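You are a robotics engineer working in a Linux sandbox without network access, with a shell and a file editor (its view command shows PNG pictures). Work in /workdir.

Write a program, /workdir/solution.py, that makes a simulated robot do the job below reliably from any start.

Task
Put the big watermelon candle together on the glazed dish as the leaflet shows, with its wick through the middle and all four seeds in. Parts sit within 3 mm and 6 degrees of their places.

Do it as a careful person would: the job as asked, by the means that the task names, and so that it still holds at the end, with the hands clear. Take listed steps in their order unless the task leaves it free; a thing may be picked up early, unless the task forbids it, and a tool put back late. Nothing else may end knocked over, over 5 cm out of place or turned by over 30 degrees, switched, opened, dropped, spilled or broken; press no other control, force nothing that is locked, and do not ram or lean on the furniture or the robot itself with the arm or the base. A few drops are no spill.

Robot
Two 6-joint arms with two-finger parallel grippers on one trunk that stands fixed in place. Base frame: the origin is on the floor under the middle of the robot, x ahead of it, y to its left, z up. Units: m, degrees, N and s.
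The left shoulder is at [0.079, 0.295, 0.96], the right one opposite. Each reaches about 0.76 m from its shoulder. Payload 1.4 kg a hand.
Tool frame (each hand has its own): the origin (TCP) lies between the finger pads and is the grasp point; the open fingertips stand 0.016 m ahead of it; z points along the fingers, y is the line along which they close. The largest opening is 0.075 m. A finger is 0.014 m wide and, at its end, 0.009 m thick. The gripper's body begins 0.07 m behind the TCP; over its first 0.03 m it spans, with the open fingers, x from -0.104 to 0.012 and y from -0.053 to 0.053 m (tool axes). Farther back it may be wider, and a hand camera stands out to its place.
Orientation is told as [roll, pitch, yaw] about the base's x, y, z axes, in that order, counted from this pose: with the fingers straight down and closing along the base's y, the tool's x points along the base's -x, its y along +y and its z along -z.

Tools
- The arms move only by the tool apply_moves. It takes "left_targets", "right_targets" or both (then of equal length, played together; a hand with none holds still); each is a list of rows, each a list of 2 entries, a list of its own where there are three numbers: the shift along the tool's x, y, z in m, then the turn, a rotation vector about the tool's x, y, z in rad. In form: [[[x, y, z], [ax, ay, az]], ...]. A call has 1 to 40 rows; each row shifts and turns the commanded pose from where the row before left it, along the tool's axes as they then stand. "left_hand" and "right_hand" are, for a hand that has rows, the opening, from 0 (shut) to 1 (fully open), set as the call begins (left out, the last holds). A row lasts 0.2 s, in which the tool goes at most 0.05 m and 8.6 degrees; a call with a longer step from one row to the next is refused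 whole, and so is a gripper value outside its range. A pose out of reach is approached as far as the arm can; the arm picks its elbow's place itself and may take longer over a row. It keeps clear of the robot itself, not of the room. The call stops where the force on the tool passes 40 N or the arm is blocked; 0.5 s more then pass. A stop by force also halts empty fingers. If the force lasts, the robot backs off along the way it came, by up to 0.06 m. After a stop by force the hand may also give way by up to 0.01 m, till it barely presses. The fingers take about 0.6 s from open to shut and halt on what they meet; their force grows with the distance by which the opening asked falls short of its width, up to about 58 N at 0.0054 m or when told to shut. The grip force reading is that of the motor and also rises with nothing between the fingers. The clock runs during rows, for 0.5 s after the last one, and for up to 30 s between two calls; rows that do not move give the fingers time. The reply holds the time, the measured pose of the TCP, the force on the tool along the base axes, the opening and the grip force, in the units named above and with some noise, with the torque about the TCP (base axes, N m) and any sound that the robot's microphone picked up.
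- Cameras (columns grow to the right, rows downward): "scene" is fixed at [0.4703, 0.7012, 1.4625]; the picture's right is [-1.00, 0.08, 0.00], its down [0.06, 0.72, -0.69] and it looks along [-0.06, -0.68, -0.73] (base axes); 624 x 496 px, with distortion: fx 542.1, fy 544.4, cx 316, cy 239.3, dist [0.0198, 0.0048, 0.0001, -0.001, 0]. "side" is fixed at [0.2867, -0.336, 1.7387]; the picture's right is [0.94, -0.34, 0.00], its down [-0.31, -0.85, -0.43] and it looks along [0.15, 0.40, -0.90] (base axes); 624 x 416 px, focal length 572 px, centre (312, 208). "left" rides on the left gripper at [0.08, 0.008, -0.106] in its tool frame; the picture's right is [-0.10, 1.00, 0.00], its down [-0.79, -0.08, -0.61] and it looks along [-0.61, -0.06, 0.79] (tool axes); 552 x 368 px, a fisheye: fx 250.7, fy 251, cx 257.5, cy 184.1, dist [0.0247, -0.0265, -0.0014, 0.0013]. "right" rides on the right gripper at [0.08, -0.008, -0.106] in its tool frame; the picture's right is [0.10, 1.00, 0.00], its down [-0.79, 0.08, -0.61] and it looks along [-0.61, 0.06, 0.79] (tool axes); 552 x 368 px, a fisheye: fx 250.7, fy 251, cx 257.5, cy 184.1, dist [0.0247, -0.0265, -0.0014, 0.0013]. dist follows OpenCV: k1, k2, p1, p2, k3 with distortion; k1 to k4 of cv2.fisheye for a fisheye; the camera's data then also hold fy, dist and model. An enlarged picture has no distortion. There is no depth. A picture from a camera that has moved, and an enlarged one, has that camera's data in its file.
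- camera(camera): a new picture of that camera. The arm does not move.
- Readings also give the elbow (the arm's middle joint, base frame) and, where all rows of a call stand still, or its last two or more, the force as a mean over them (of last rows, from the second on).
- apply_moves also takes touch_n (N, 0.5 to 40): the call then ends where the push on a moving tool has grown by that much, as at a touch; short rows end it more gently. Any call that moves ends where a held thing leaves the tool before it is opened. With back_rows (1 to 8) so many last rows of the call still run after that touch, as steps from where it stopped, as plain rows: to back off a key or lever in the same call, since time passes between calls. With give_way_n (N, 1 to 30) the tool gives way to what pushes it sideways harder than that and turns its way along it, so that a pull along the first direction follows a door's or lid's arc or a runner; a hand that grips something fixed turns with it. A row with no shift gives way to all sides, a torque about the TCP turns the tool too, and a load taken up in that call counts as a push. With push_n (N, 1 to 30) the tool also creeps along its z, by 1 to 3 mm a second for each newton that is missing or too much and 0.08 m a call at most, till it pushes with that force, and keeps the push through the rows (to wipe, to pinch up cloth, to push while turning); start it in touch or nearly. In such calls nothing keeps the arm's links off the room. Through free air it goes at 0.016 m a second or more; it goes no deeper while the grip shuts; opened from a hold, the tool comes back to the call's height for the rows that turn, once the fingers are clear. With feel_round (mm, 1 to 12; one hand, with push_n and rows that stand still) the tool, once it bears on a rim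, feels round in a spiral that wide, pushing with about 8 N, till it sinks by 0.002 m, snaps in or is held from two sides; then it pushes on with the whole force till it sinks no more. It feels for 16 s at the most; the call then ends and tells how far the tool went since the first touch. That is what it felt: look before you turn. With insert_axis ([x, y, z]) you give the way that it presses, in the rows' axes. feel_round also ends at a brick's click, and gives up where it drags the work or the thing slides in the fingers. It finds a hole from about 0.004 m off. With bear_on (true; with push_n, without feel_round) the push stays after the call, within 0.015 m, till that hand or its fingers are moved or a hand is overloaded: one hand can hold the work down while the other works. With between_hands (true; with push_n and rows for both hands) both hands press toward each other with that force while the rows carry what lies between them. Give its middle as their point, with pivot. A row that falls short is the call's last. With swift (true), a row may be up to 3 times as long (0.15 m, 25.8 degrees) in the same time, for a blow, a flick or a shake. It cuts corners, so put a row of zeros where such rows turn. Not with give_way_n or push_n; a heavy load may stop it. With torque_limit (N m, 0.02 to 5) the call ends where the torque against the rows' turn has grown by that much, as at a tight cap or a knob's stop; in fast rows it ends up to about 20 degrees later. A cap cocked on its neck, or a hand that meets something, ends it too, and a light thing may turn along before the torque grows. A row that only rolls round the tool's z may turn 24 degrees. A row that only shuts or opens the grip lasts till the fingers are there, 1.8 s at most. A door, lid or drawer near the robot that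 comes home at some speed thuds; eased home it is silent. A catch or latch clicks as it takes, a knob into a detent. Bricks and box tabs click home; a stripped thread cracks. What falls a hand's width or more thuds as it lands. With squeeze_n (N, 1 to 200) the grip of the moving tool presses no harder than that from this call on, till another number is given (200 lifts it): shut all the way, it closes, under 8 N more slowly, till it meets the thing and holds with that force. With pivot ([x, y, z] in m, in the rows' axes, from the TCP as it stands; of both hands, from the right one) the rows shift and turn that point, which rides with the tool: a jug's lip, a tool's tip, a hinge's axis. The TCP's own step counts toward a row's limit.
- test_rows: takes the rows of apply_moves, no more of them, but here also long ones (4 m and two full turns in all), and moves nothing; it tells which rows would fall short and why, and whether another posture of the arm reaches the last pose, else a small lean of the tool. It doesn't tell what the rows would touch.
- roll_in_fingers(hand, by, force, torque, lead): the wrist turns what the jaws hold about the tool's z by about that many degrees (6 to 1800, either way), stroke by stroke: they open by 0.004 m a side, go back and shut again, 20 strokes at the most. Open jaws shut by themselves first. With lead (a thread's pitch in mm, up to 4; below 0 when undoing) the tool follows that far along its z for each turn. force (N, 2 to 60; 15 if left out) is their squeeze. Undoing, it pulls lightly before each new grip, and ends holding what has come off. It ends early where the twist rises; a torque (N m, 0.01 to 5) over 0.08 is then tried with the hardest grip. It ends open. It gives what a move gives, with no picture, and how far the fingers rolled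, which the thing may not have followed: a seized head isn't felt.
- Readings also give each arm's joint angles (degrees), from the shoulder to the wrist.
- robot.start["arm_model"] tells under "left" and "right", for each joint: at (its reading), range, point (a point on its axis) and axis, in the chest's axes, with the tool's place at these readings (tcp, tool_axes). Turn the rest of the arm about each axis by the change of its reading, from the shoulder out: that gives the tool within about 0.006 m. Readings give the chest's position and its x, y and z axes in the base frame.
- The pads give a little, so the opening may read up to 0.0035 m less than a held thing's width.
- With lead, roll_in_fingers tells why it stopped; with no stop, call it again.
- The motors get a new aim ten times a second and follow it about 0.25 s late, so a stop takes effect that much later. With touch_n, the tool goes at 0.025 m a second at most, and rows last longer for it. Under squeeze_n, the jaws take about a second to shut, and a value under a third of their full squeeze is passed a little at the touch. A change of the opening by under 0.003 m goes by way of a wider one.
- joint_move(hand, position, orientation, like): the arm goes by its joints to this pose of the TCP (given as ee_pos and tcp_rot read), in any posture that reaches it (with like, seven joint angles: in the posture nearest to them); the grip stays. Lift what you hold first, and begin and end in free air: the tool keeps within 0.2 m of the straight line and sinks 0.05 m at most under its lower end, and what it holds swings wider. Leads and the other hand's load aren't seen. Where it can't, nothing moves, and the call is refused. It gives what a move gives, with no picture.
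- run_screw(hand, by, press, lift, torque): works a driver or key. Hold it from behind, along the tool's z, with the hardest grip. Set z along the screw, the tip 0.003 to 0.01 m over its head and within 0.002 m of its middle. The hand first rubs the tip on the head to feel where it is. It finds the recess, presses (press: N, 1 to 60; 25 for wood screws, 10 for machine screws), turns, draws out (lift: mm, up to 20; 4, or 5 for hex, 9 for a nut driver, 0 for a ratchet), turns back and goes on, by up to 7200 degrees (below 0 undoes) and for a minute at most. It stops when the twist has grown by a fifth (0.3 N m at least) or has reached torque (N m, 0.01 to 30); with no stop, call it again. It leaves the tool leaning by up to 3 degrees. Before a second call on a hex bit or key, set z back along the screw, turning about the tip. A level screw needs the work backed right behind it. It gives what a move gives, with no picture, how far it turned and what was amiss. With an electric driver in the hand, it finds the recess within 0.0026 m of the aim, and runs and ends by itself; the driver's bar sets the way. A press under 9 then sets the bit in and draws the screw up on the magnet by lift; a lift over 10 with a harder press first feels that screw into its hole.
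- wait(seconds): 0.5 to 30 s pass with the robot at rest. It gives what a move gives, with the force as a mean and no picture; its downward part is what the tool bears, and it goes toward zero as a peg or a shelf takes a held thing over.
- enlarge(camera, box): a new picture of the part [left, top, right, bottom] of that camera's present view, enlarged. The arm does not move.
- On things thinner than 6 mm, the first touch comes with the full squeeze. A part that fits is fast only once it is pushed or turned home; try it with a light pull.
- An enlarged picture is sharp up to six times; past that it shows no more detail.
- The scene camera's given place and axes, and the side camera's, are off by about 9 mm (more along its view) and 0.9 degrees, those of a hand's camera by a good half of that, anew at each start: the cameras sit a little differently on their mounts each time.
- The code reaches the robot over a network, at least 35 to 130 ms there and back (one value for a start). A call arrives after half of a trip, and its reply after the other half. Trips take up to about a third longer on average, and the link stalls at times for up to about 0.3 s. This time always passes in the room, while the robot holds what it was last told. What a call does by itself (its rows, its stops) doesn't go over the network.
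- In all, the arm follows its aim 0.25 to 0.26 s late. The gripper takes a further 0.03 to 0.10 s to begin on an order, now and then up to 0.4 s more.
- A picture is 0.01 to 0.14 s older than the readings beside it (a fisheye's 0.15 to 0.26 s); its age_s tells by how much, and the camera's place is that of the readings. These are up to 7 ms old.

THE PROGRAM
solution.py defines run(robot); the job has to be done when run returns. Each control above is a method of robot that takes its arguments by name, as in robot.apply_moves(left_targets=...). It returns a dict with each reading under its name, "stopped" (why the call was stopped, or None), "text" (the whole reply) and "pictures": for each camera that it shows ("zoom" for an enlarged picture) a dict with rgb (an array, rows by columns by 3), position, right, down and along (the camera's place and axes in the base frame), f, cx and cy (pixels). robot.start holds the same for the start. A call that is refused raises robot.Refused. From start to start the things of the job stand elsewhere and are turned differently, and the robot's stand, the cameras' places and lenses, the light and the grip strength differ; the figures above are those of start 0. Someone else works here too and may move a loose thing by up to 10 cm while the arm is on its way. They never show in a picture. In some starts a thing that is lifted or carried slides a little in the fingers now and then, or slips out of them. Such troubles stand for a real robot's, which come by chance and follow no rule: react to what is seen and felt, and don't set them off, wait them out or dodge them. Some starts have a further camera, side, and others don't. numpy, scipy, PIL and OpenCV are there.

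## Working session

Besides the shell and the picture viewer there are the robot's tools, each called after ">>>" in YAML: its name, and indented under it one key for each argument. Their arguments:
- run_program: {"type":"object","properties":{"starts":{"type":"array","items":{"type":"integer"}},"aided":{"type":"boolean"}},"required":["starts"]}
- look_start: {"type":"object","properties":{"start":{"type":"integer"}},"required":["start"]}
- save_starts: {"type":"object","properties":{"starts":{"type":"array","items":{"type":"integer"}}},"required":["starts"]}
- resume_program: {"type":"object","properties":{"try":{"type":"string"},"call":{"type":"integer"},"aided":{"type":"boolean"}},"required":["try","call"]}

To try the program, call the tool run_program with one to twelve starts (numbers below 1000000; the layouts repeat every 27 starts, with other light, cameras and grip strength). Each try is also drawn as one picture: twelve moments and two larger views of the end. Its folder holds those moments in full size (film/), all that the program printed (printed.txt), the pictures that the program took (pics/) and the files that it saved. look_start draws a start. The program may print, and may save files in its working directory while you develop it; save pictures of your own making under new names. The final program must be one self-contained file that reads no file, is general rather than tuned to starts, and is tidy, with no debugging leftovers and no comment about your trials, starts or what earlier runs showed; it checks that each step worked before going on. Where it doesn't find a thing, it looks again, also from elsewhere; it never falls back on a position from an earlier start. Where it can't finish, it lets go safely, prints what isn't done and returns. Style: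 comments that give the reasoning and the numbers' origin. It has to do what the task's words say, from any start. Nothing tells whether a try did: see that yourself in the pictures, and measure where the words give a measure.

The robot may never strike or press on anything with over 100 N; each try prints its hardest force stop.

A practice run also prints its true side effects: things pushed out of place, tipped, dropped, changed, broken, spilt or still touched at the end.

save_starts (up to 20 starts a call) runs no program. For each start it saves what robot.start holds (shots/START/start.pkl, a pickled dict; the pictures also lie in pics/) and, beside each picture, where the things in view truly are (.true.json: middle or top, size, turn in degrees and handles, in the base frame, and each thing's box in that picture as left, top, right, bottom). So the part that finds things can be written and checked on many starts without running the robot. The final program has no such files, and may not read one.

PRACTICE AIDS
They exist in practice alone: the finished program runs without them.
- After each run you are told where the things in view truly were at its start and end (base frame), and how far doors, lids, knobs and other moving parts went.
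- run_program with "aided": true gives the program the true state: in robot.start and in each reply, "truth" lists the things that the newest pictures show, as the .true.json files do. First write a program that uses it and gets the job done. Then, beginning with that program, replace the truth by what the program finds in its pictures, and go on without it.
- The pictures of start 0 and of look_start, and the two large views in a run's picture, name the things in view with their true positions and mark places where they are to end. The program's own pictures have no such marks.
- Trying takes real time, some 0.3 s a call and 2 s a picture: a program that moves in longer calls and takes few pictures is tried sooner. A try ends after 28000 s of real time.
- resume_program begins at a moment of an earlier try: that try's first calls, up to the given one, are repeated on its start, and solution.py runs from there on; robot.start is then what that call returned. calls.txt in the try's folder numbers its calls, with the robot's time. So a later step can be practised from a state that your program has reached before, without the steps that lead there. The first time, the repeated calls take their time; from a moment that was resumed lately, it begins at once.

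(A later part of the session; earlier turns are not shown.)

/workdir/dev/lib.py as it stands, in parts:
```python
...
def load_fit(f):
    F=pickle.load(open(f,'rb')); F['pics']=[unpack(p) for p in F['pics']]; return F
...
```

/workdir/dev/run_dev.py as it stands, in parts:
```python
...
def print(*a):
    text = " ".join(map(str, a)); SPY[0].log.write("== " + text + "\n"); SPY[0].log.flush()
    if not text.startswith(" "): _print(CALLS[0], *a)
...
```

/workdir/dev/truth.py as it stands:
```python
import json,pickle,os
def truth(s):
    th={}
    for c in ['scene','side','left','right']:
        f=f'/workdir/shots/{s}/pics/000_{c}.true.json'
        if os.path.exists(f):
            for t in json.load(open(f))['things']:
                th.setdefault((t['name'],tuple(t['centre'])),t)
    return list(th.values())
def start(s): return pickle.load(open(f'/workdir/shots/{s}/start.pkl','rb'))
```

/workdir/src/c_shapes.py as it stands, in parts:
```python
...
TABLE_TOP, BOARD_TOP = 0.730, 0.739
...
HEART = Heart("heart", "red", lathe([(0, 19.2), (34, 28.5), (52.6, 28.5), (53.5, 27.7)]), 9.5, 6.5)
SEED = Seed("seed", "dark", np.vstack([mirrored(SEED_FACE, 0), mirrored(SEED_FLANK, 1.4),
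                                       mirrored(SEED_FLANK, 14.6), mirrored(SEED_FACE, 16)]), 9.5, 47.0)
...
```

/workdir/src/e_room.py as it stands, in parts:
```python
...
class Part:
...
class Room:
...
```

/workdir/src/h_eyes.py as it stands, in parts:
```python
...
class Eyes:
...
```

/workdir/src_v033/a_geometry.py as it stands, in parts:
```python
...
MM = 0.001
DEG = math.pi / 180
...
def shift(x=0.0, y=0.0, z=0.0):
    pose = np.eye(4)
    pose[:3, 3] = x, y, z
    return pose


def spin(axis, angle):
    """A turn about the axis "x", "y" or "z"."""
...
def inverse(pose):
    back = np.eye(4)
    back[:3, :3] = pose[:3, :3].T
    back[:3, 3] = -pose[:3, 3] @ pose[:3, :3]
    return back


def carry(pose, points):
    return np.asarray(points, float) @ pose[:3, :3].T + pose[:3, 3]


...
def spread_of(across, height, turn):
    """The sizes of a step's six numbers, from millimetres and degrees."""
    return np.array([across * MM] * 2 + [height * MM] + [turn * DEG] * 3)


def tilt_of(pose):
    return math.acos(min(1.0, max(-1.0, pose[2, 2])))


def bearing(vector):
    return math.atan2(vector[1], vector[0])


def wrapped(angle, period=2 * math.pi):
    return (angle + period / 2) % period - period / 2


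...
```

View /tmp/m.png

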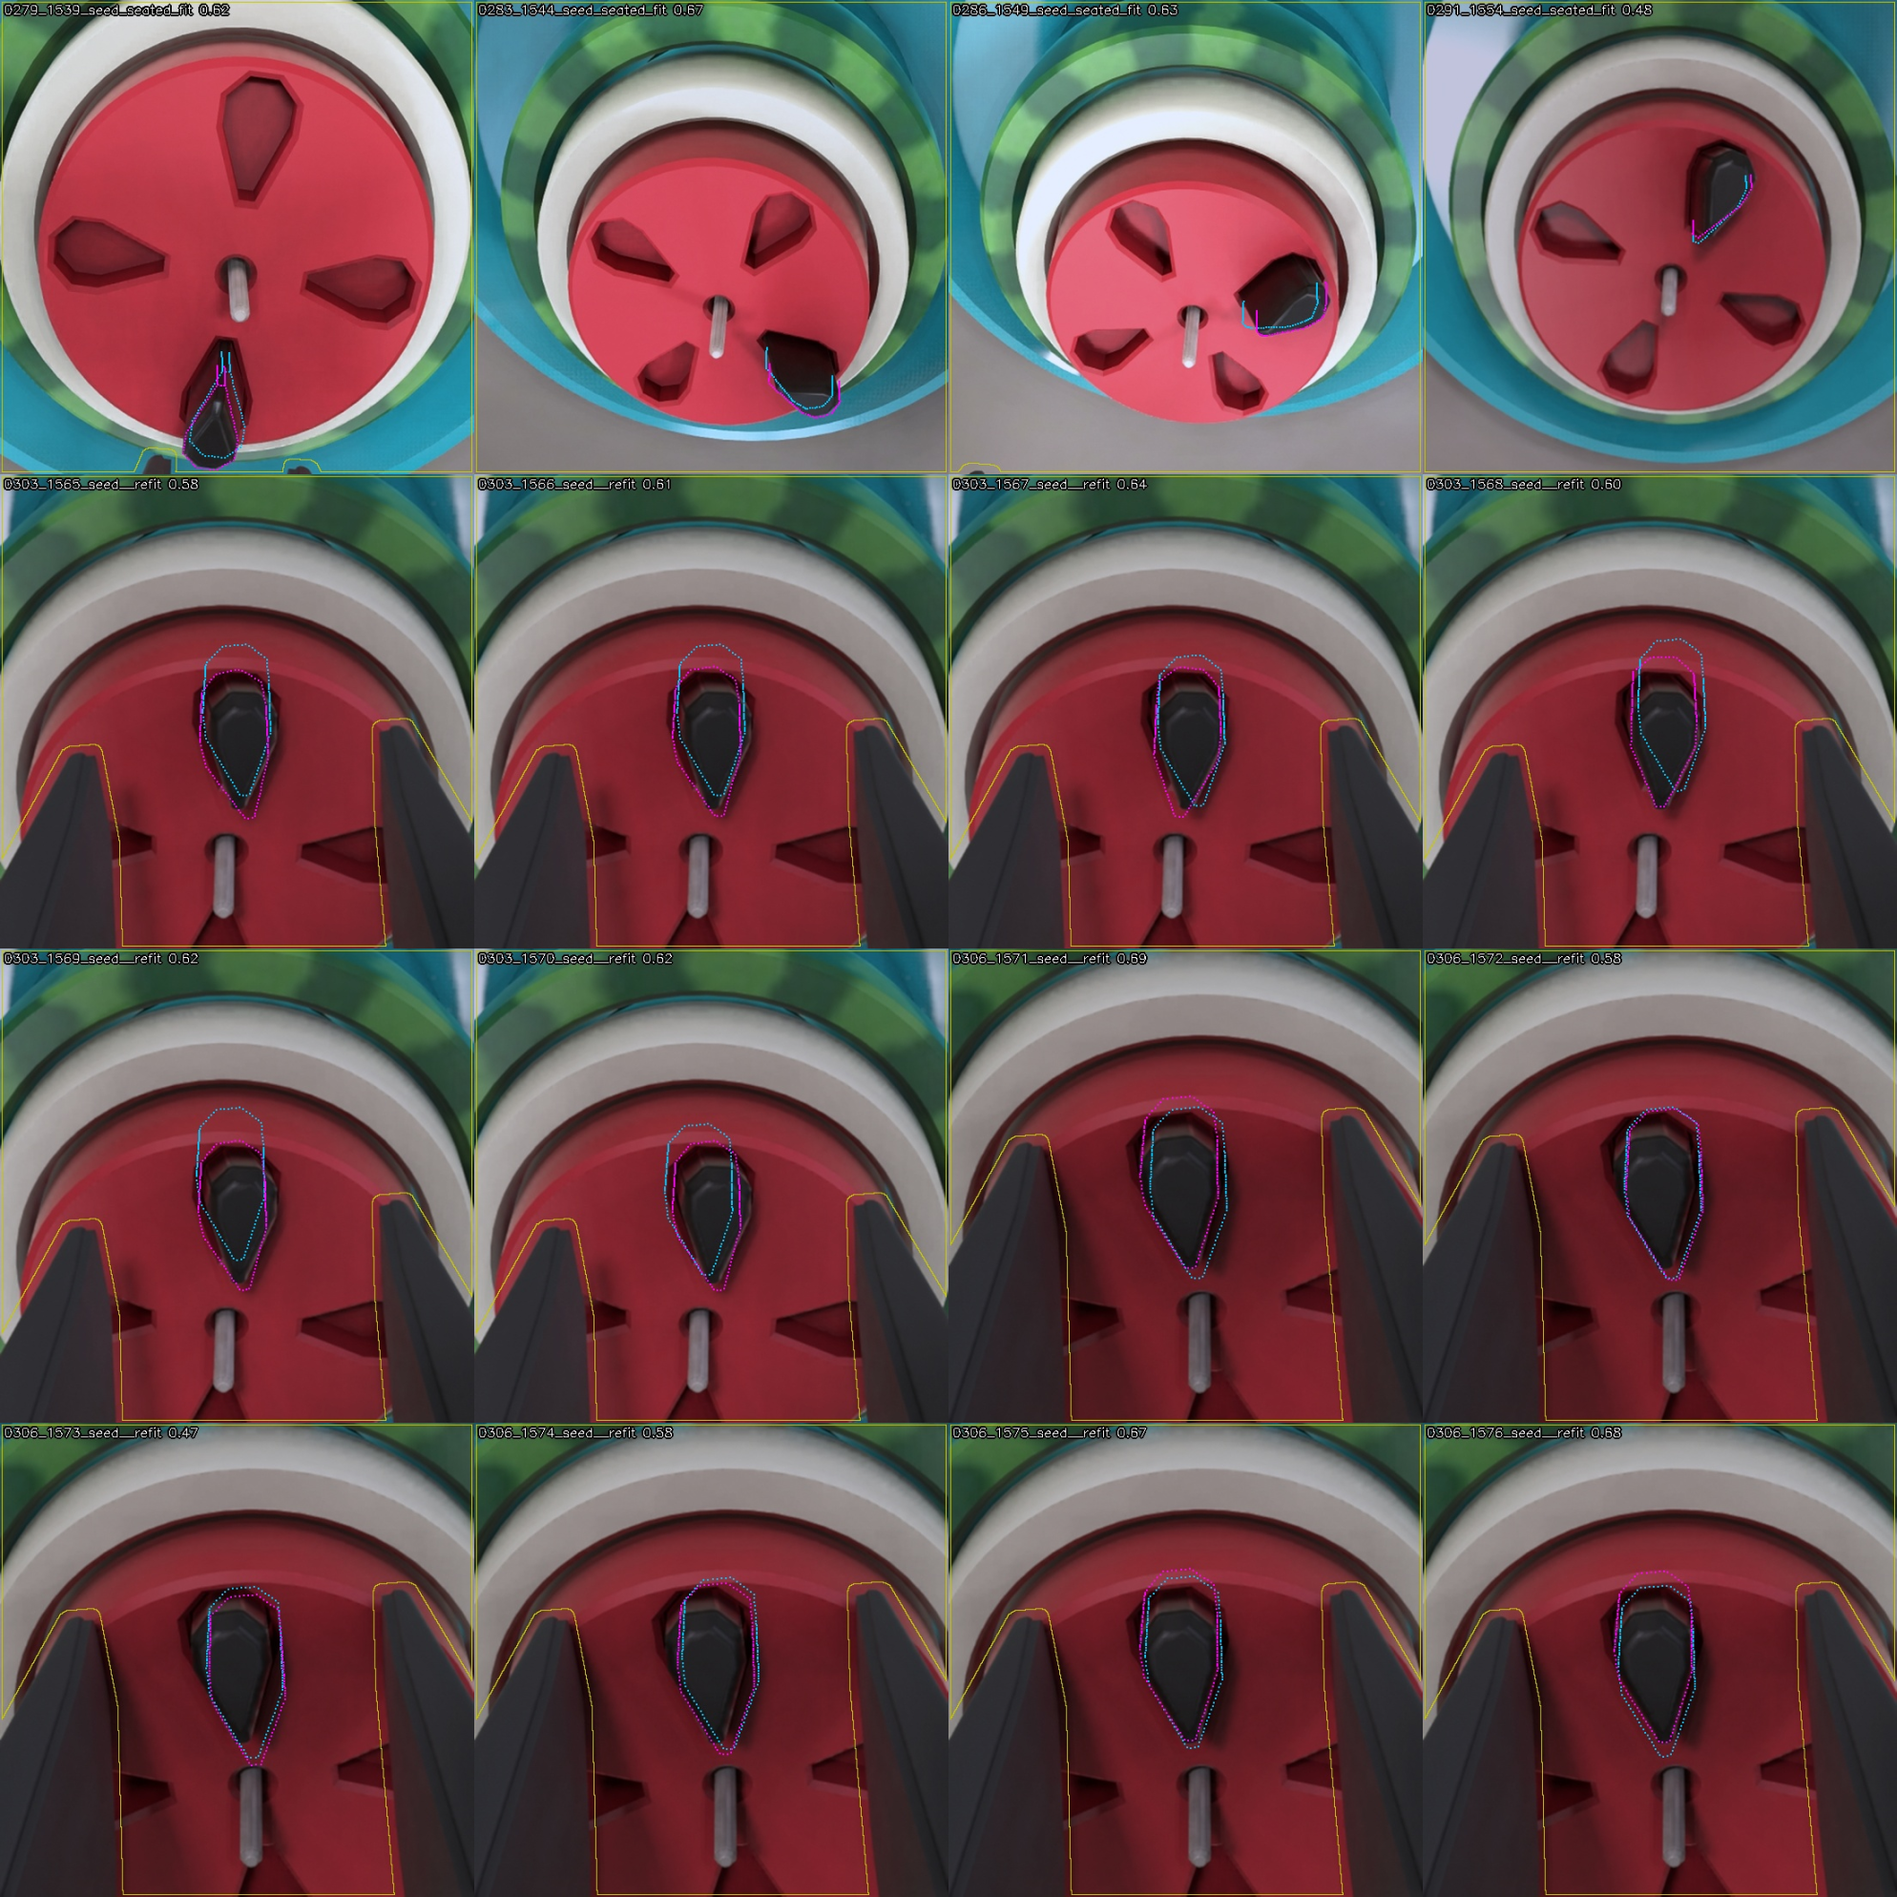

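```bash
cd /workdir/dev; cat > st.py <<'E'
from lib import *
import os
half=int(sys.argv[1]); out=[]
fs=sorted(glob.glob('/workdir/runs/03[1-4]*/fit_*seed_seated_fit.pkl'))+sorted(glob.glob('/workdir/runs/028*/fit_*seed_seated_fit.pkl'))
for f in fs[half::2]:
    F=load_fit(f); g=F['guess']; pic=F['pics'][0]
    room=Room(np.array([9,9,BOARD_TOP])); heart=Part(HEART,shift(9,9,g[2,3]-SEED.seat)); seed=Part(SEED,g); seed.base=heart; E=Eyes(room)
    T=[t for t in F['truth'] or [] if 'seed' in t['name'] and t['centre'][2]>.8]
    t=min(T,key=lambda t:abs(wrapped(bearing(g[:,0])/DEG+180-t['yaw'],360))) if T else None
    flat=E.fit(seed,pic,F['spread'],4*MM); res=[]
    for ax,a in (('y',17),('y',-17),('x',13),('x',-13)):
        guess=g@shift(z=6.5*MM)@spin(ax,a*DEG)@shift(z=-4.5*MM)
        fit=E.fit(seed,pic,spread_of(1,0.6,2.5),2*MM,guess); res.append((round(fit.support,2),round(tilt_of(fit.pose)/DEG)))
    out.append((f[14:],t and t['tilt']%180,round(flat.support,2),res,np.round(carry(inverse(g),pic.eye)/MM)))
pickle.dump(out,open(f'/tmp/st{half}.pkl','wb'))
E
export OMP_NUM_THREADS=1; python3 st.py 0 & python3 st.py 1; wait; python3 - <<'E'
import pickle,numpy as np
o=pickle.load(open('/tmp/st0.pkl','rb'))+pickle.load(open('/tmp/st1.pkl','rb')); o.sort(key=lambda x:x[0])
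ok=[x for x in o if x[1] is not None and min(x[1],180-x[1])<4]; print(len(o),len(ok))
s=np.array([x[2] for x in ok]); b=np.array([max(r[0] for r in x[3]) for x in ok])
print('flat pct',np.percentile(s,[1,5,10,25,50]),'tilted-flat',np.percentile(b-s,[50,75,90,95,99]))
for x in o:
    if x[1] is None or min(x[1],180-x[1])>=4 or max(r[0] for r in x[3])>x[2]+.03: print(x[0][:26],*x[1:])
E
```

```text
462 454
flat pct [0.4253 0.4965 0.6    0.75   0.875 ] tilted-flat [0.     0.0975 0.2    0.26   0.39  ]
028_start0/fit_0346_0475_s 0 0.81 [(np.float64(0.76), 7), (np.float64(0.74), 10), (np.float64(0.81), 13), (np.float64(0.86), 10)] [-80.   1. 140.]
028_start0/fit_0394_0518_s 0 0.76 [(np.float64(0.72), 11), (np.float64(0.83), 12), (np.float64(0.78), 7), (np.float64(0.85), 12)] [ 97.  -3. 120.]
028_start0/fit_0402_0540_s 0 0.81 [(np.float64(0.32), 13), (np.float64(0.92), 11), (np.float64(0.95), 13), (np.float64(0.99), 10)] [ 15.  75. 183.]
028_start2/fit_0247_0412_s 0 0.93 [(np.float64(0.98), 5), (np.float64(0.84), 12), (np.float64(0.82), 11), (np.float64(0.84), 7)] [-114.    7.  115.]
028_start2/fit_0299_0433_s 0 0.79 [(np.float64(0.58), 15), (np.float64(0.87), 13), (np.float64(0.48), 16), (np.float64(0.75), 4)] [ 97.  15. 142.]
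028_start2/fit_0350_0570_s 0 0.63 [(np.float64(0.8), 12), (np.float64(0.77), 14), (np.float64(0.82), 14), (np.float64(0.71), 6)] [109.   7. 133.]
028_start2/fit_0361_0591_s 0 0.85 [(np.float64(0.87), 16), (np.float64(0.38), 17), (np.float64(0.89), 16), (np.float64(0.9), 11)] [-27. -69. 199.]
028_start2/fit_0361_0594_s 0 0.79 [(np.float64(0.9), 11), (np.float64(0.81), 18), (np.float64(0.95), 10), (np.float64(0.72), 12)] [ 63.  68. 199.]
028_start2/fit_0364_0602_s 0 0.9 [(np.float64(0.79), 15), (np.float64(0.98), 11), (np.float64(0.79), 8), (np.float64(0.85), 8)] [138.  56. 171.]
028_start22/fit_0277_0388_ 43 0.21 [(np.float64(0.19), 17), (np.float64(0.28), 18), (np.float64(0.24), 11), (np.float64(0.2), 9)] [120.  10.  98.]
028_start22/fit_0282_0393_ 43 0.58 [(np.float64(0.56), 19), (np.float64(0.05), 18), (np.float64(0.14), 12), (np.float64(0.15), 18)] [110.  51. 195.]
028_start22/fit_0285_0398_ 43 0.35 [(np.float64(0.07), 19), (np.float64(0.18), 17), (np.float64(0.37), 12), (np.float64(0.03), 13)] [  91. -104.  184.]
028_start22/fit_0290_0403_ 43 0.13 [(np.float64(0.27), 15), (np.float64(0.25), 11), (np.float64(0.43), 14), (np.float64(0.09), 12)] [ -51. -116.  195.]
028_start4/fit_0258_0422_s 0 0.8 [(np.float64(0.86), 13), (np.float64(0.82), 14), (np.float64(0.83), 5), (np.float64(0.67), 13)] [ 85.  -6. 132.]
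028_start4/fit_0308_0438_s 0 0.63 [(np.float64(0.69), 14), (np.float64(0.89), 11), (np.float64(0.79), 12), (np.float64(0.57), 15)] [ 81.   6. 155.]
028_start4/fit_0355_0463_s 0 0.76 [(np.float64(0.82), 11), (np.float64(0.82), 12), (np.float64(0.7), 8), (np.float64(0.73), 13)] [ 97.  -5. 121.]
028_start4/fit_0378_0484_s 0 0.56 [(np.float64(0.65), 18), (np.float64(0.8), 13), (np.float64(0.58), 9), (np.float64(0.8), 13)] [ 82. -36. 184.]
028_start4/fit_0378_0490_s 0 0.76 [(np.float64(0.92), 10), (np.float64(0.88), 18), (np.float64(0.95), 9), (np.float64(0.73), 11)] [ 56.  64. 183.]
028_start4/fit_0378_0493_s 0 0.83 [(np.float64(0.83), 17), (np.float64(0.35), 20), (np.float64(0.81), 16), (np.float64(0.9), 12)] [-21. -62. 184.]
028_start4/fit_0381_0498_s 0 0.85 [(np.float64(0.93), 14), (np.float64(0.93), 8), (np.float64(0.79), 12), (np.float64(0.9), 12)] [-21. -63. 185.]
031_start10/fit_0371_0544_ 0 0.77 [(np.float64(0.78), 7), (np.float64(0.66), 16), (np.float64(0.41), 15), (np.float64(0.86), 12)] [-108.   13.  162.]
031_start10/fit_0532_1635_ 0 0.51 [(np.float64(0.75), 10), (np.float64(0.9), 13), (np.float64(0.74), 13), (np.float64(0.68), 5)] [111.   8. 110.]
031_start10/fit_0543_1656_ 0 0.81 [(np.float64(0.75), 8), (np.float64(0.67), 16), (np.float64(0.73), 13), (np.float64(0.86), 11)] [-109.   12.  164.]
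031_start11/fit_0269_0600_ 0 0.67 [(np.float64(0.58), 18), (np.float64(0.62), 13), (np.float64(0.8), 8), (np.float64(0.46), 14)] [ 78.  14. 164.]
031_start11/fit_0418_0850_ 0 0.82 [(np.float64(0.94), 8), (np.float64(0.86), 9), (np.float64(0.63), 9), (np.float64(0.85), 7)] [ 65. -72. 203.]
031_start11/fit_0418_0856_ 0 0.75 [(np.float64(0.77), 15), (np.float64(0.96), 13), (np.float64(0.72), 6), (np.float64(0.66), 5)] [ 93.  42. 204.]
031_start11/fit_0418_0859_ 0 0.92 [(np.float64(0.86), 17), (np.float64(0.63), 19), (np.float64(0.29), 14), (np.float64(0.99), 12)] [-27.  72. 204.]
031_start12/fit_0380_0706_ 0 0.81 [(np.float64(0.79), 11), (np.float64(0.88), 13), (np.float64(0.73), 3), (np.float64(0.83), 13)] [111.  -8. 108.]
031_start12/fit_0404_0730_ 0 0.42 [(np.float64(0.75), 16), (np.float64(0.84), 14), (np.float64(0.65), 3), (np.float64(0.69), 13)] [-108.  -31.  171.]
031_start12/fit_0407_0744_ 0 0.8 [(np.float64(0.83), 19), (np.float64(0.89), 15), (np.float64(0.92), 10), (np.float64(0.67), 7)] [146. -59. 163.]
031_start13/fit_0198_0404_ 0 0.49 [(np.float64(0.77), 15), (np.float64(0.7), 15), (np.float64(0.62), 11), (np.float64(0.39), 19)] [ 67.  14. 154.]
031_start13/fit_0224_0420_ 0 0.71 [(np.float64(0.85), 16), (np.float64(0.56), 12), (np.float64(0.74), 9), (np.float64(0.49), 16)] [ 70.  16. 149.]
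031_start13/fit_0229_0425_ 0 0.83 [(np.float64(0.92), 13), (np.float64(0.46), 18), (np.float64(0.94), 7), (np.float64(0.71), 9)] [-45. -55. 216.]
031_start13/fit_0273_0450_ 0 0.57 [(np.float64(0.51), 16), (np.float64(0.66), 13), (np.float64(0.75), 10), (np.float64(0.44), 16)] [ 70.  13. 149.]
031_start13/fit_0278_0455_ 0 0.88 [(np.float64(0.97), 6), (np.float64(0.47), 15), (np.float64(0.92), 11), (np.float64(0.99), 13)] [ 11.  73. 216.]
031_start13/fit_0284_0468_ 0 0.87 [(np.float64(0.9), 14), (np.float64(0.85), 12), (np.float64(0.97), 14), (np.float64(0.79), 12)] [  6. -74. 195.]
031_start13/fit_0284_0471_ 0 0.5 [(np.float64(0.74), 13), (np.float64(0.89), 11), (np.float64(0.48), 12), (np.float64(0.8), 10)] [ 92.  -9. 194.]
031_start13/fit_0284_0474_ 0 0.89 [(np.float64(0.91), 11), (np.float64(0.92), 8), (np.float64(0.95), 8), (np.float64(0.95), 9)] [ 29.  73. 195.]
031_start13/fit_0284_0477_ 0 0.68 [(np.float64(0.81), 18), (np.float64(0.15), 18), (np.float64(0.65), 9), (np.float64(0.32), 10)] [-56.   9. 195.]
031_start16/fit_0248_0641_ 0 0.52 [(np.float64(0.44), 14), (np.float64(0.79), 12), (np.float64(0.62), 14), (np.float64(0.48), 14)] [ 82.  -7. 150.]
031_start16/fit_0253_0646_ 0 0.8 [(np.float64(0.87), 10), (np.float64(0.78), 12), (np.float64(0.75), 11), (np.float64(0.59), 12)] [ 16. -79. 215.]
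031_start16/fit_0302_0672_ 0 0.6 [(np.float64(0.81), 14), (np.float64(0.54), 18), (np.float64(0.62), 12), (np.float64(0.7), 11)] [ 77.  -1. 150.]
031_start16/fit_0328_0698_ 0 0.89 [(np.float64(0.85), 9), (np.float64(0.91), 9), (np.float64(0.97), 12), (np.float64(0.68), 12)] [ 32. -82. 193.]
031_start16/fit_0328_0701_ 0 0.44 [(np.float64(0.53), 14), (np.float64(0.76), 11), (np.float64(0.73), 11), (np.float64(0.66), 11)] [100.  13. 193.]
031_start17/fit_0299_0346_ 0 0.78 [(np.float64(0.82), 7), (np.float64(0.61), 17), (np.float64(0.73), 11), (np.float64(0.82), 13)] [-83.   8. 146.]
031_start17/fit_0325_0366_ 0 0.76 [(np.float64(0.88), 8), (np.float64(0.85), 16), (np.float64(0.57), 10), (np.float64(0.76), 5)] [103.  13. 127.]
031_start18/fit_0267_0192_ 0 0.65 [(np.float64(0.83), 17), (np.float64(0.54), 18), (np.float64(0.65), 13), (np.float64(0.61), 15)] [ 77.   9. 150.]
031_start18/fit_0292_0207_ 0 0.74 [(np.float64(0.77), 8), (np.float64(0.48), 14), (np.float64(0.81), 13), (np.float64(0.68), 16)] [-83.  -6. 147.]
031_start18/fit_0300_0220_ 0 0.79 [(np.float64(0.93), 9), (np.float64(0.52), 20), (np.float64(0.65), 12), (np.float64(0.84), 10)] [-59.  23. 189.]
031_start18/fit_0300_0229_ 0 0.75 [(np.float64(0.72), 14), (np.float64(0.88), 8), (np.float64(0.95), 9), (np.float64(0.95), 9)] [ -6. -76. 189.]
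031_start18/fit_0304_0234_ 0 0.72 [(np.float64(0.89), 7), (np.float64(0.57), 21), (np.float64(0.73), 13), (np.float64(0.68), 4)] [-61. -20. 198.]
031_start19/fit_0243_0378_ 0 0.54 [(np.float64(0.67), 15), (np.float64(0.74), 14), (np.float64(0.53), 14), (np.float64(0.82), 10)] [ 75.  -5. 147.]
031_start19/fit_0248_0383_ 0 0.61 [(np.float64(0.76), 14), (np.float64(0.46), 24), (np.float64(0.6), 10), (np.float64(0.58), 10)] [  7. -79. 211.]
031_start19/fit_0298_0408_ 0 0.79 [(np.float64(0.93), 11), (np.float64(0.82), 15), (np.float64(0.64), 12), (np.float64(0.78), 5)] [ 96.   7. 141.]
031_start19/fit_0307_0421_ 0 0.41 [(np.float64(0.45), 18), (np.float64(0.32), 20), (np.float64(0.69), 13), (np.float64(0.71), 12)] [-63.  24. 197.]
031_start19/fit_0307_0424_ 0 0.79 [(np.float64(0.72), 13), (np.float64(0.98), 15), (np.float64(0.29), 19), (np.float64(0.6), 11)] [100. -26. 197.]
031_start19/fit_0307_0430_ 0 0.89 [(np.float64(0.82), 9), (np.float64(0.8), 10), (np.float64(0.93), 11), (np.float64(0.93), 11)] [ 41.  81. 197.]
031_start20/fit_0288_0643_ 0 0.7 [(np.float64(0.75), 19), (np.float64(0.6), 21), (np.float64(0.44), 15), (np.float64(0.75), 11)] [ 71.  -7. 147.]
031_start20/fit_0399_0792_ 0 0.77 [(np.float64(0.88), 10), (np.float64(0.78), 13), (np.float64(0.71), 5), (np.float64(0.72), 7)] [ 98.  -5. 125.]
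031_start20/fit_0422_0813_ 0 0.47 [(np.float64(0.52), 16), (np.float64(0.36), 19), (np.float64(0.7), 12), (np.float64(0.48), 6)] [-56. -19. 188.]
031_start20/fit_0422_0816_ 0 0.66 [(np.float64(0.73), 17), (np.float64(0.69), 12), (np.float64(0.75), 11), (np.float64(0.61), 12)] [ 92.  20. 188.]
031_start20/fit_0422_0819_ 0 0.8 [(np.float64(0.93), 14), (np.float64(0.8), 10), (np.float64(0.12), 17), (np.float64(0.84), 14)] [ 33. -74. 188.]
031_start20/fit_0426_0827_ 0 0.49 [(np.float64(0.88), 14), (np.float64(0.5), 16), (np.float64(0.34), 16), (np.float64(0.67), 15)] [ 89. -16. 189.]
031_start20/fit_0426_0830_ 0 0.73 [(np.float64(0.79), 15), (np.float64(0.48), 21), (np.float64(0.93), 10), (np.float64(0.0), 13)] [-53.  18. 189.]
031_start21/fit_0292_0196_ 0 0.64 [(np.float64(0.7), 15), (np.float64(0.69), 11), (np.float64(0.8), 11), (np.float64(0.54), 13)] [ 77.   6. 154.]
031_start7/fit_0358_0255_s 0 0.63 [(np.float64(0.91), 7), (np.float64(0.35), 18), (np.float64(0.72), 13), (np.float64(0.63), 9)] [-71.  -8. 165.]
031_start7/fit_0508_0409_s 0 0.83 [(np.float64(0.78), 13), (np.float64(0.8), 11), (np.float64(0.94), 12), (np.float64(0.74), 14)] [ 20. -76. 186.]
031_start8/fit_0317_0579_s 0 0.73 [(np.float64(0.82), 10), (np.float64(0.34), 13), (np.float64(0.6), 2), (np.float64(0.83), 10)] [-56.  29. 185.]
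032_start36/fit_0419_0614_ 0 0.84 [(np.float64(0.93), 9), (np.float64(0.47), 20), (np.float64(0.8), 13), (np.float64(0.99), 10)] [ -3.  71. 186.]
032_start36/fit_0419_0617_ 0 0.83 [(np.float64(0.9), 14), (np.float64(0.75), 14), (np.float64(0.94), 6), (np.float64(0.91), 14)] [ 37. -72. 185.]
032_start36/fit_0419_0620_ 0 0.43 [(np.float64(0.44), 18), (np.float64(0.46), 17), (np.float64(0.7), 11), (np.float64(0.5), 15)] [-54. -20. 185.]
032_start36/fit_0422_0625_ 0 0.46 [(np.float64(0.69), 20), (np.float64(0.54), 18), (np.float64(0.68), 14), (np.float64(0.74), 11)] [-56. -20. 186.]
032_start38/fit_0244_0657_ 0 0.65 [(np.float64(0.58), 13), (np.float64(0.71), 12), (np.float64(0.69), 8), (np.float64(0.82), 5)] [ 76.  13. 152.]
032_start38/fit_0533_1169_ 0 0.73 [(np.float64(0.73), 14), (np.float64(0.84), 12), (np.float64(0.75), 9), (np.float64(0.4), 17)] [ 84.  41. 192.]
032_start38/fit_0536_1174_ 0 0.54 [(np.float64(0.59), 10), (np.float64(0.5), 21), (np.float64(0.65), 10), (np.float64(0.62), 11)] [-64.  -3. 191.]
032_start41/fit_0278_0413_ 0 0.6 [(np.float64(0.83), 17), (np.float64(0.56), 14), (np.float64(0.54), 13), (np.float64(0.52), 11)] [ 76.  -8. 153.]
032_start41/fit_0338_0504_ 0 0.69 [(np.float64(0.61), 13), (np.float64(0.55), 9), (np.float64(0.77), 14), (np.float64(0.92), 9)] [118.   2. 118.]
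032_start41/fit_0399_0527_ 0 0.92 [(np.float64(0.81), 18), (np.float64(0.98), 15), (np.float64(0.83), 9), (np.float64(1.0), 8)] [123.  73. 168.]
032_start41/fit_0431_0586_ 0 0.93 [(np.float64(0.88), 20), (np.float64(0.95), 14), (np.float64(0.79), 9), (np.float64(1.0), 8)] [128.  77. 170.]
032_start42/fit_0207_0241_ 0 0.61 [(np.float64(0.59), 15), (np.float64(0.68), 13), (np.float64(0.77), 9), (np.float64(0.51), 15)] [ 84.   9. 153.]
032_start42/fit_0260_0268_ 0 0.6 [(np.float64(0.78), 16), (np.float64(0.64), 16), (np.float64(0.64), 8), (np.float64(0.54), 15)] [ 81.   7. 155.]
032_start42/fit_0315_0419_ 0 0.73 [(np.float64(0.92), 11), (np.float64(0.65), 16), (np.float64(0.69), 13), (np.float64(0.76), 12)] [-78.  14. 152.]
032_start42/fit_0329_0442_ 0 0.49 [(np.float64(0.57), 16), (np.float64(0.69), 11), (np.float64(0.47), 13), (np.float64(0.8), 11)] [ 66. -55. 195.]
032_start42/fit_0329_0451_ 0 0.65 [(np.float64(0.67), 15), (np.float64(0.79), 14), (np.float64(0.64), 11), (np.float64(0.61), 8)] [ 76.  46. 195.]
032_start42/fit_0332_0459_ 0 0.85 [(np.float64(0.92), 14), (np.float64(0.61), 14), (np.float64(0.68), 11), (np.float64(0.89), 7)] [ 61. -62. 195.]
032_start49/fit_0277_0387_ 0 0.92 [(np.float64(0.76), 9), (np.float64(0.86), 7), (np.float64(0.97), 7), (np.float64(0.96), 7)] [-74. -92. 161.]
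032_start49/fit_0357_0669_ 0 0.35 [(np.float64(0.71), 13), (np.float64(0.68), 15), (np.float64(0.67), 12), (np.float64(0.78), 10)] [ 62.  -8. 166.]
032_start49/fit_0418_0810_ 0 0.64 [(np.float64(0.84), 10), (np.float64(0.74), 18), (np.float64(0.56), 9), (np.float64(0.68), 13)] [-67.   6. 167.]
032_start50/fit_0236_0286_ 0 0.68 [(np.float64(0.87), 14), (np.float64(0.67), 15), (np.float64(0.25), 13), (np.float64(0.67), 10)] [ 77.  -2. 152.]
032_start50/fit_0302_0312_ 0 0.73 [(np.float64(0.72), 10), (np.float64(0.85), 14), (np.float64(0.65), 7), (np.float64(0.66), 12)] [110. -10. 129.]
032_start50/fit_0330_0332_ 0 0.69 [(np.float64(0.81), 10), (np.float64(0.5), 14), (np.float64(0.82), 10), (np.float64(0.93), 8)] [114.   5. 122.]
032_start50/fit_0338_0345_ 0 0.7 [(np.float64(0.67), 14), (np.float64(0.83), 15), (np.float64(0.72), 9), (np.float64(0.88), 6)] [149.  -7. 167.]
032_start50/fit_0338_0354_ 0 0.7 [(np.float64(0.68), 7), (np.float64(0.59), 16), (np.float64(0.75), 7), (np.float64(0.88), 12)] [-111.   -0.  168.]
032_start52/fit_0278_0430_ 0 0.87 [(np.float64(0.93), 6), (np.float64(0.76), 15), (np.float64(0.85), 11), (np.float64(0.83), 9)] [-110.   13.  121.]
032_start52/fit_0392_0631_ 0 0.91 [(np.float64(0.91), 17), (np.float64(0.97), 17), (np.float64(0.7), 10), (np.float64(0.89), 7)] [138. -43. 156.]
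032_start53/fit_0228_0282_ 0 0.86 [(np.float64(0.9), 8), (np.float64(0.88), 12), (np.float64(0.81), 11), (np.float64(0.84), 6)] [-92.   7. 140.]
032_start53/fit_0257_0292_ 0 0.93 [(np.float64(0.99), 4), (np.float64(0.77), 7), (np.float64(0.89), 2), (np.float64(0.95), 1)] [-131.   -4.   91.]
032_start53/fit_0315_0322_ 0 0.46 [(np.float64(0.88), 13), (np.float64(0.4), 13), (np.float64(0.6), 11), (np.float64(0.6), 13)] [ 67.  -1. 151.]
032_start53/fit_0392_0648_ 0 0.44 [(np.float64(0.7), 18), (np.float64(0.44), 14), (np.float64(0.33), 15), (np.float64(0.48), 14)] [ 70.  -7. 149.]
032_start53/fit_0403_0666_ 0 0.87 [(np.float64(0.85), 16), (np.float64(0.76), 10), (np.float64(0.62), 10), (np.float64(0.97), 10)] [-13. -65. 192.]
032_start53/fit_0403_0669_ 0 0.54 [(np.float64(0.67), 13), (np.float64(0.57), 14), (np.float64(0.45), 13), (np.float64(0.54), 14)] [-46.  31. 192.]
032_start53/fit_0406_0683_ 0 0.85 [(np.float64(0.95), 16), (np.float64(0.57), 11), (np.float64(0.93), 8), (np.float64(0.74), 12)] [-21. -63. 192.]
033_start55/fit_0320_1098_ 0 0.61 [(np.float64(0.74), 10), (np.float64(0.47), 13), (np.float64(0.82), 13), (np.float64(0.58), 5)] [123.   7. 123.]
033_start55/fit_0332_1116_ 0 0.56 [(np.float64(0.64), 14), (np.float64(0.88), 14), (np.float64(0.74), 11), (np.float64(0.57), 17)] [ 91.  23. 191.]
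033_start55/fit_0332_1119_ 0 0.94 [(np.float64(0.89), 14), (np.float64(0.44), 22), (np.float64(0.78), 14), (np.float64(1.0), 12)] [  4.  73. 191.]
033_start55/fit_0332_1122_ 0 0.68 [(np.float64(0.76), 17), (np.float64(0.39), 18), (np.float64(0.33), 6), (np.float64(0.72), 15)] [-54. -15. 191.]
033_start55/fit_0332_1125_ 0 0.86 [(np.float64(0.87), 11), (np.float64(1.0), 8), (np.float64(0.97), 7), (np.float64(0.61), 17)] [ 33. -75. 191.]
033_start57/fit_0258_1024_ 0 0.59 [(np.float64(0.65), 15), (np.float64(0.55), 20), (np.float64(0.54), 11), (np.float64(0.46), 13)] [ 73.   9. 152.]
033_start57/fit_0337_1070_ 0 0.66 [(np.float64(0.6), 11), (np.float64(0.89), 13), (np.float64(0.69), 10), (np.float64(0.69), 4)] [104.  29. 195.]
033_start57/fit_0337_1073_ 0 0.5 [(np.float64(0.7), 21), (np.float64(0.45), 21), (np.float64(0.78), 16), (np.float64(0.62), 5)] [-68. -22. 196.]
033_start57/fit_0340_1084_ 0 0.64 [(np.float64(0.61), 12), (np.float64(0.47), 20), (np.float64(0.69), 12), (np.float64(0.99), 12)] [-10.  87. 194.]
033_start57/fit_0343_1092_ 0 0.85 [(np.float64(0.89), 9), (np.float64(0.46), 20), (np.float64(0.64), 17), (np.float64(0.93), 9)] [-67. -26. 196.]
033_start59/fit_0367_0956_ 0 0.78 [(np.float64(0.88), 14), (np.float64(0.78), 14), (np.float64(0.66), 9), (np.float64(0.68), 14)] [  7. -69. 187.]
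033_start59/fit_0367_0962_ 0 0.53 [(np.float64(0.65), 19), (np.float64(0.37), 21), (np.float64(0.72), 13), (np.float64(0.78), 12)] [-51.   9. 187.]
033_start59/fit_0367_0965_ 0 0.69 [(np.float64(0.73), 17), (np.float64(0.7), 10), (np.float64(0.51), 12), (np.float64(0.64), 12)] [ 87.  -9. 187.]
033_start59/fit_0371_0970_ 0 0.68 [(np.float64(0.77), 18), (np.float64(0.6), 14), (np.float64(0.8), 7), (np.float64(0.42), 14)] [ 81.  28. 186.]
033_start59/fit_0374_0978_ 0 0.94 [(np.float64(0.8), 7), (np.float64(0.77), 6), (np.float64(1.0), 5), (np.float64(0.35), 11)] [-59. -89. 163.]
033_start60/fit_0216_0818_ 0 0.79 [(np.float64(0.9), 13), (np.float64(0.7), 9), (np.float64(0.58), 14), (np.float64(0.5), 13)] [ 92.   2. 145.]
033_start60/fit_0299_0865_ 0 0.66 [(np.float64(0.79), 15), (np.float64(0.82), 15), (np.float64(0.75), 11), (np.float64(0.51), 13)] [ 90.  37. 195.]
033_start60/fit_0299_0868_ 0 0.52 [(np.float64(0.45), 16), (np.float64(0.2), 14), (np.float64(0.44), 11), (np.float64(0.65), 14)] [-54. -33. 195.]
033_start60/fit_0302_0876_ 0 0.47 [(np.float64(0.64), 12), (np.float64(0.6), 15), (np.float64(0.62), 8), (np.float64(0.55), 12)] [-62.   3. 198.]
033_start61/fit_0414_0688_ 0 0.59 [(np.float64(0.64), 16), (np.float64(0.71), 17), (np.float64(0.57), 7), (np.float64(0.52), 9)] [102.   2. 187.]
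033_start61/fit_0414_0694_ 0 0.81 [(np.float64(0.92), 13), (np.float64(0.81), 15), (np.float64(0.75), 12), (np.float64(0.76), 9)] [ 20.  83. 187.]
033_start61/fit_0417_0702_ 0 0.56 [(np.float64(0.8), 13), (np.float64(0.6), 18), (np.float64(0.79), 11), (np.float64(0.64), 7)] [-66.  -3. 189.]
033_start64/fit_0400_1901_ 0 0.84 [(np.float64(0.92), 18), (np.float64(0.92), 17), (np.float64(0.93), 11), (np.float64(0.8), 6)] [137. -67. 164.]
033_start64/fit_0576_3651_ 0 0.75 [(np.float64(0.77), 11), (np.float64(0.83), 15), (np.float64(0.85), 10), (np.float64(0.74), 6)] [147.  12. 166.]
033_start64/fit_0576_3657_ 0 0.75 [(np.float64(0.85), 8), (np.float64(0.34), 13), (np.float64(0.84), 9), (np.float64(0.8), 11)] [-109.  -20.  166.]
033_start65/fit_0231_1397_ 0 0.75 [(np.float64(0.71), 8), (np.float64(0.75), 14), (np.float64(0.84), 10), (np.float64(0.78), 14)] [-79. -12. 150.]
033_start65/fit_0348_1473_ 0 0.65 [(np.float64(0.71), 15), (np.float64(0.68), 12), (np.float64(0.63), 15), (np.float64(0.8), 8)] [ 77.  -9. 146.]
033_start65/fit_0376_1499_ 0 0.82 [(np.float64(0.82), 14), (np.float64(0.29), 19), (np.float64(0.77), 15), (np.float64(0.86), 10)] [-36.  60. 186.]
033_start65/fit_0376_1505_ 0 0.69 [(np.float64(0.58), 14), (np.float64(0.73), 10), (np.float64(0.75), 10), (np.float64(0.47), 16)] [ 78.  53. 186.]
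033_start65/fit_0376_1508_ 0 0.52 [(np.float64(0.5), 13), (np.float64(0.72), 11), (np.float64(0.54), 13), (np.float64(0.42), 7)] [ 68. -63. 186.]
033_start65/fit_0379_1513_ 0 0.82 [(np.float64(0.87), 11), (np.float64(0.35), 21), (np.float64(0.52), 10), (np.float64(0.65), 12)] [-47. -50. 189.]
033_start70/fit_0292_1274_ 0 0.59 [(np.float64(0.69), 17), (np.float64(0.79), 12), (np.float64(0.69), 11), (np.float64(0.55), 12)] [ 72.   7. 149.]
033_start70/fit_0762_11493 0 0.48 [(np.float64(0.71), 25), (np.float64(0.62), 16), (np.float64(0.52), 9), (np.float64(0.49), 14)] [-80.   6. 155.]
033_start70/fit_0767_11498 0 0.21 [(np.float64(0.38), 14), (np.float64(0.5), 20), (np.float64(0.47), 8), (np.float64(0.49), 15)] [-22. -75. 218.]
033_start70/fit_0770_11503 0 0.38 [(np.float64(0.3), 19), (np.float64(0.4), 12), (np.float64(0.49), 14), (np.float64(0.36), 11)] [ 78.  18. 219.]
033_start70/fit_0773_11508 0 0.52 [(np.float64(0.19), 21), (np.float64(0.58), 21), (np.float64(0.46), 11), (np.float64(0.55), 13)] [ 93. -92. 191.]
033_start70/fit_0779_11516 0 0.78 [(np.float64(0.44), 11), (np.float64(0.84), 9), (np.float64(0.43), 15), (np.float64(0.68), 13)] [ -0.  77. 196.]
033_start70/fit_0779_11519 0 0.66 [(np.float64(0.69), 17), (np.float64(0.72), 11), (np.float64(0.67), 13), (np.float64(0.5), 15)] [ 96.  17. 195.]
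033_start70/fit_0779_11522 0 0.72 [(np.float64(0.6), 14), (np.float64(0.53), 16), (np.float64(0.68), 12), (np.float64(0.76), 18)] [-61. -16. 195.]
033_start70/fit_0782_11530 0 0.83 [(np.float64(0.9), 13), (np.float64(0.89), 8), (np.float64(0.88), 7), (np.float64(0.79), 11)] [ 32. -79. 195.]
033_start76/fit_0245_0905_ 0 0.87 [(np.float64(0.91), 6), (np.float64(0.76), 15), (np.float64(0.85), 10), (np.float64(0.77), 13)] [-115.   12.  124.]
033_start76/fit_0311_1073_ 0 0.84 [(np.float64(0.81), 9), (np.float64(0.86), 14), (np.float64(0.3), 7), (np.float64(0.98), 11)] [-109.   37.  161.]
033_start78/fit_0318_0751_ 0 0.87 [(np.float64(0.83), 17), (np.float64(0.93), 17), (np.float64(0.88), 9), (np.float64(0.66), 7)] [142.  35. 162.]
034_start103/fit_0358_1398 0 0.65 [(np.float64(0.7), 16), (np.float64(0.68), 13), (np.float64(0.6), 16), (np.float64(0.7), 9)] [ 59.  -5. 164.]
034_start103/fit_0418_1440 0 0.75 [(np.float64(0.8), 7), (np.float64(0.28), 15), (np.float64(0.56), 10), (np.float64(0.84), 9)] [-68.  11. 161.]
034_start27/fit_0349_1072_ 0 0.77 [(np.float64(0.76), 7), (np.float64(0.68), 14), (np.float64(0.73), 14), (np.float64(0.9), 9)] [-86.   8. 144.]
034_start27/fit_0413_1151_ 0 0.78 [(np.float64(0.96), 10), (np.float64(0.83), 11), (np.float64(0.82), 12), (np.float64(0.74), 10)] [ 14.  84. 190.]
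034_start27/fit_0413_1154_ 0 0.51 [(np.float64(0.45), 17), (np.float64(0.67), 17), (np.float64(0.62), 12), (np.float64(0.48), 14)] [102.   3. 190.]
034_start27/fit_0417_1165_ 0 0.76 [(np.float64(0.84), 15), (np.float64(0.82), 14), (np.float64(0.73), 9), (np.float64(0.7), 7)] [ 85.  48. 191.]
034_start28/fit_0279_1539_ 18 0.62 [(np.float64(0.32), 18), (np.float64(0.59), 16), (np.float64(0.31), 14), (np.float64(0.77), 10)] [ 73.  12. 153.]
034_start28/fit_0283_1544_ 18 0.72 [(np.float64(0.66), 8), (np.float64(0.91), 19), (np.float64(0.73), 11), (np.float64(0.81), 14)] [  75. -108.  187.]
034_start28/fit_0286_1549_ 18 0.63 [(np.float64(0.31), 13), (np.float64(1.0), 18), (np.float64(0.52), 9), (np.float64(0.77), 17)] [ -56. -119.  188.]
034_start28/fit_0291_1554_ 18 0.46 [(np.float64(0.37), 14), (np.float64(0.96), 18), (np.float64(0.53), 15), (np.float64(0.43), 9)] [-66. -31. 211.]
034_start28/fit_0424_1645_ 0 0.61 [(np.float64(0.76), 16), (np.float64(0.58), 21), (np.float64(0.69), 14), (np.float64(0.52), 10)] [ 91.  -6. 190.]
034_start28/fit_0424_1651_ 0 0.77 [(np.float64(0.47), 15), (np.float64(0.81), 11), (np.float64(0.67), 14), (np.float64(0.23), 19)] [ 28.  71. 191.]
034_start28/fit_0424_1654_ 0 0.45 [(np.float64(0.68), 11), (np.float64(0.36), 17), (np.float64(0.49), 15), (np.float64(0.6), 11)] [-54.   7. 190.]
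034_start28/fit_0427_1659_ 0 0.86 [(np.float64(0.91), 13), (np.float64(0.85), 8), (np.float64(0.86), 7), (np.float64(0.73), 13)] [ 23.  74. 189.]
034_start29/fit_0264_0716_ 0 0.8 [(np.float64(0.86), 10), (np.float64(0.68), 14), (np.float64(0.8), 8), (np.float64(0.67), 7)] [101.   9. 126.]
034_start29/fit_0376_0807_ 0 0.75 [(np.float64(0.79), 8), (np.float64(0.68), 15), (np.float64(0.76), 11), (np.float64(0.89), 12)] [-111.   17.  164.]
034_start29/fit_0376_0810_ 0 0.79 [(np.float64(0.79), 13), (np.float64(0.95), 16), (np.float64(0.76), 4), (np.float64(0.93), 8)] [147. -14. 164.]
034_start30/fit_0257_0802_ 0 0.49 [(np.float64(0.72), 19), (np.float64(0.63), 17), (np.float64(0.63), 16), (np.float64(0.57), 10)] [ 71.  13. 145.]
034_start30/fit_0338_0840_ 0 0.51 [(np.float64(0.65), 15), (np.float64(0.66), 12), (np.float64(0.45), 12), (np.float64(0.71), 15)] [ 82. -60. 202.]
034_start30/fit_0338_0843_ 0 0.59 [(np.float64(0.75), 14), (np.float64(0.68), 10), (np.float64(0.82), 10), (np.float64(0.56), 11)] [ 80.  63. 202.]
034_start30/fit_0338_0846_ 0 0.85 [(np.float64(0.83), 13), (np.float64(0.68), 9), (np.float64(0.9), 10), (np.float64(0.59), 15)] [-42. -65. 201.]
034_start30/fit_0341_0854_ 0 0.72 [(np.float64(0.71), 14), (np.float64(0.79), 11), (np.float64(0.48), 15), (np.float64(0.69), 11)] [103. -23. 201.]
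034_start30/fit_0390_1040_ 0 0.89 [(np.float64(0.37), 12), (np.float64(0.84), 10), (np.float64(0.77), 16), (np.float64(0.99), 10)] [ 18.  77. 188.]
034_start30/fit_0390_1046_ 0 0.63 [(np.float64(0.54), 16), (np.float64(0.8), 12), (np.float64(0.31), 14), (np.float64(0.69), 13)] [ 95.  -6. 188.]
034_start30/fit_0390_1049_ 0 0.48 [(np.float64(0.71), 15), (np.float64(0.35), 16), (np.float64(0.57), 8), (np.float64(0.6), 14)] [-58.   3. 188.]
034_start37/fit_0449_1451_ 0 0.77 [(np.float64(0.76), 10), (np.float64(0.83), 14), (np.float64(0.94), 10), (np.float64(0.78), 9)] [-109.  -33.  164.]
034_start43/fit_0257_0782_ 0 0.77 [(np.float64(0.8), 13), (np.float64(0.63), 16), (np.float64(0.84), 5), (np.float64(0.8), 9)] [ 87.  -7. 152.]
034_start43/fit_0307_0803_ 0 0.46 [(np.float64(0.46), 16), (np.float64(0.68), 16), (np.float64(0.57), 9), (np.float64(0.47), 15)] [ 55.   4. 153.]
034_start43/fit_0318_0821_ 0 0.72 [(np.float64(0.62), 15), (np.float64(0.54), 13), (np.float64(0.78), 10), (np.float64(0.57), 18)] [-25. -55. 184.]
034_start43/fit_0318_0824_ 0 0.63 [(np.float64(0.81), 14), (np.float64(0.62), 13), (np.float64(0.71), 11), (np.float64(0.5), 14)] [ 59.  55. 184.]
034_start43/fit_0318_0827_ 0 0.68 [(np.float64(0.72), 14), (np.float64(0.38), 20), (np.float64(0.54), 13), (np.float64(0.56), 15)] [-39.  41. 184.]
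034_start43/fit_0318_0830_ 0 0.49 [(np.float64(0.78), 16), (np.float64(0.79), 14), (np.float64(0.68), 10), (np.float64(0.52), 6)] [ 74. -41. 184.]
034_start64/fit_0510_2380_ 0 0.73 [(np.float64(0.86), 8), (np.float64(0.66), 14), (np.float64(0.81), 13), (np.float64(0.84), 10)] [-114.   18.  163.]
034_start70/fit_0245_1234_ 0 0.79 [(np.float64(0.72), 8), (np.float64(0.6), 14), (np.float64(0.83), 15), (np.float64(0.43), 7)] [-79.  -2. 150.]
034_start70/fit_0279_1244_ 0 0.48 [(np.float64(0.91), 13), (np.float64(0.6), 13), (np.float64(0.58), 11), (np.float64(0.78), 10)] [ 76.  -6. 153.]
034_start70/fit_0284_1249_ 0 0.8 [(np.float64(0.82), 13), (np.float64(0.81), 8), (np.float64(0.86), 9), (np.float64(0.74), 15)] [ 41. -65. 219.]
034_start70/fit_0309_1260_ 0 0.83 [(np.float64(0.9), 6), (np.float64(0.83), 11), (np.float64(0.89), 9), (np.float64(0.81), 13)] [-93.  -5. 143.]
034_start70/fit_0330_1275_ 0 0.86 [(np.float64(0.95), 12), (np.float64(0.62), 18), (np.float64(0.56), 12), (np.float64(0.79), 4)] [ 86.   2. 141.]
034_start92/fit_0360_1211_ 0 0.45 [(np.float64(0.68), 15), (np.float64(0.79), 13), (np.float64(0.68), 14), (np.float64(0.59), 12)] [ 82.  -3. 155.]
034_start92/fit_0365_1216_ 0 0.6 [(np.float64(0.86), 12), (np.float64(0.7), 15), (np.float64(0.82), 10), (np.float64(0.35), 15)] [ 72.  49. 220.]
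034_start92/fit_0377_1248_ 0 0.88 [(np.float64(0.28), 18), (np.float64(0.84), 9), (np.float64(0.93), 7), (np.float64(0.92), 10)] [ 23. -84. 198.]
```

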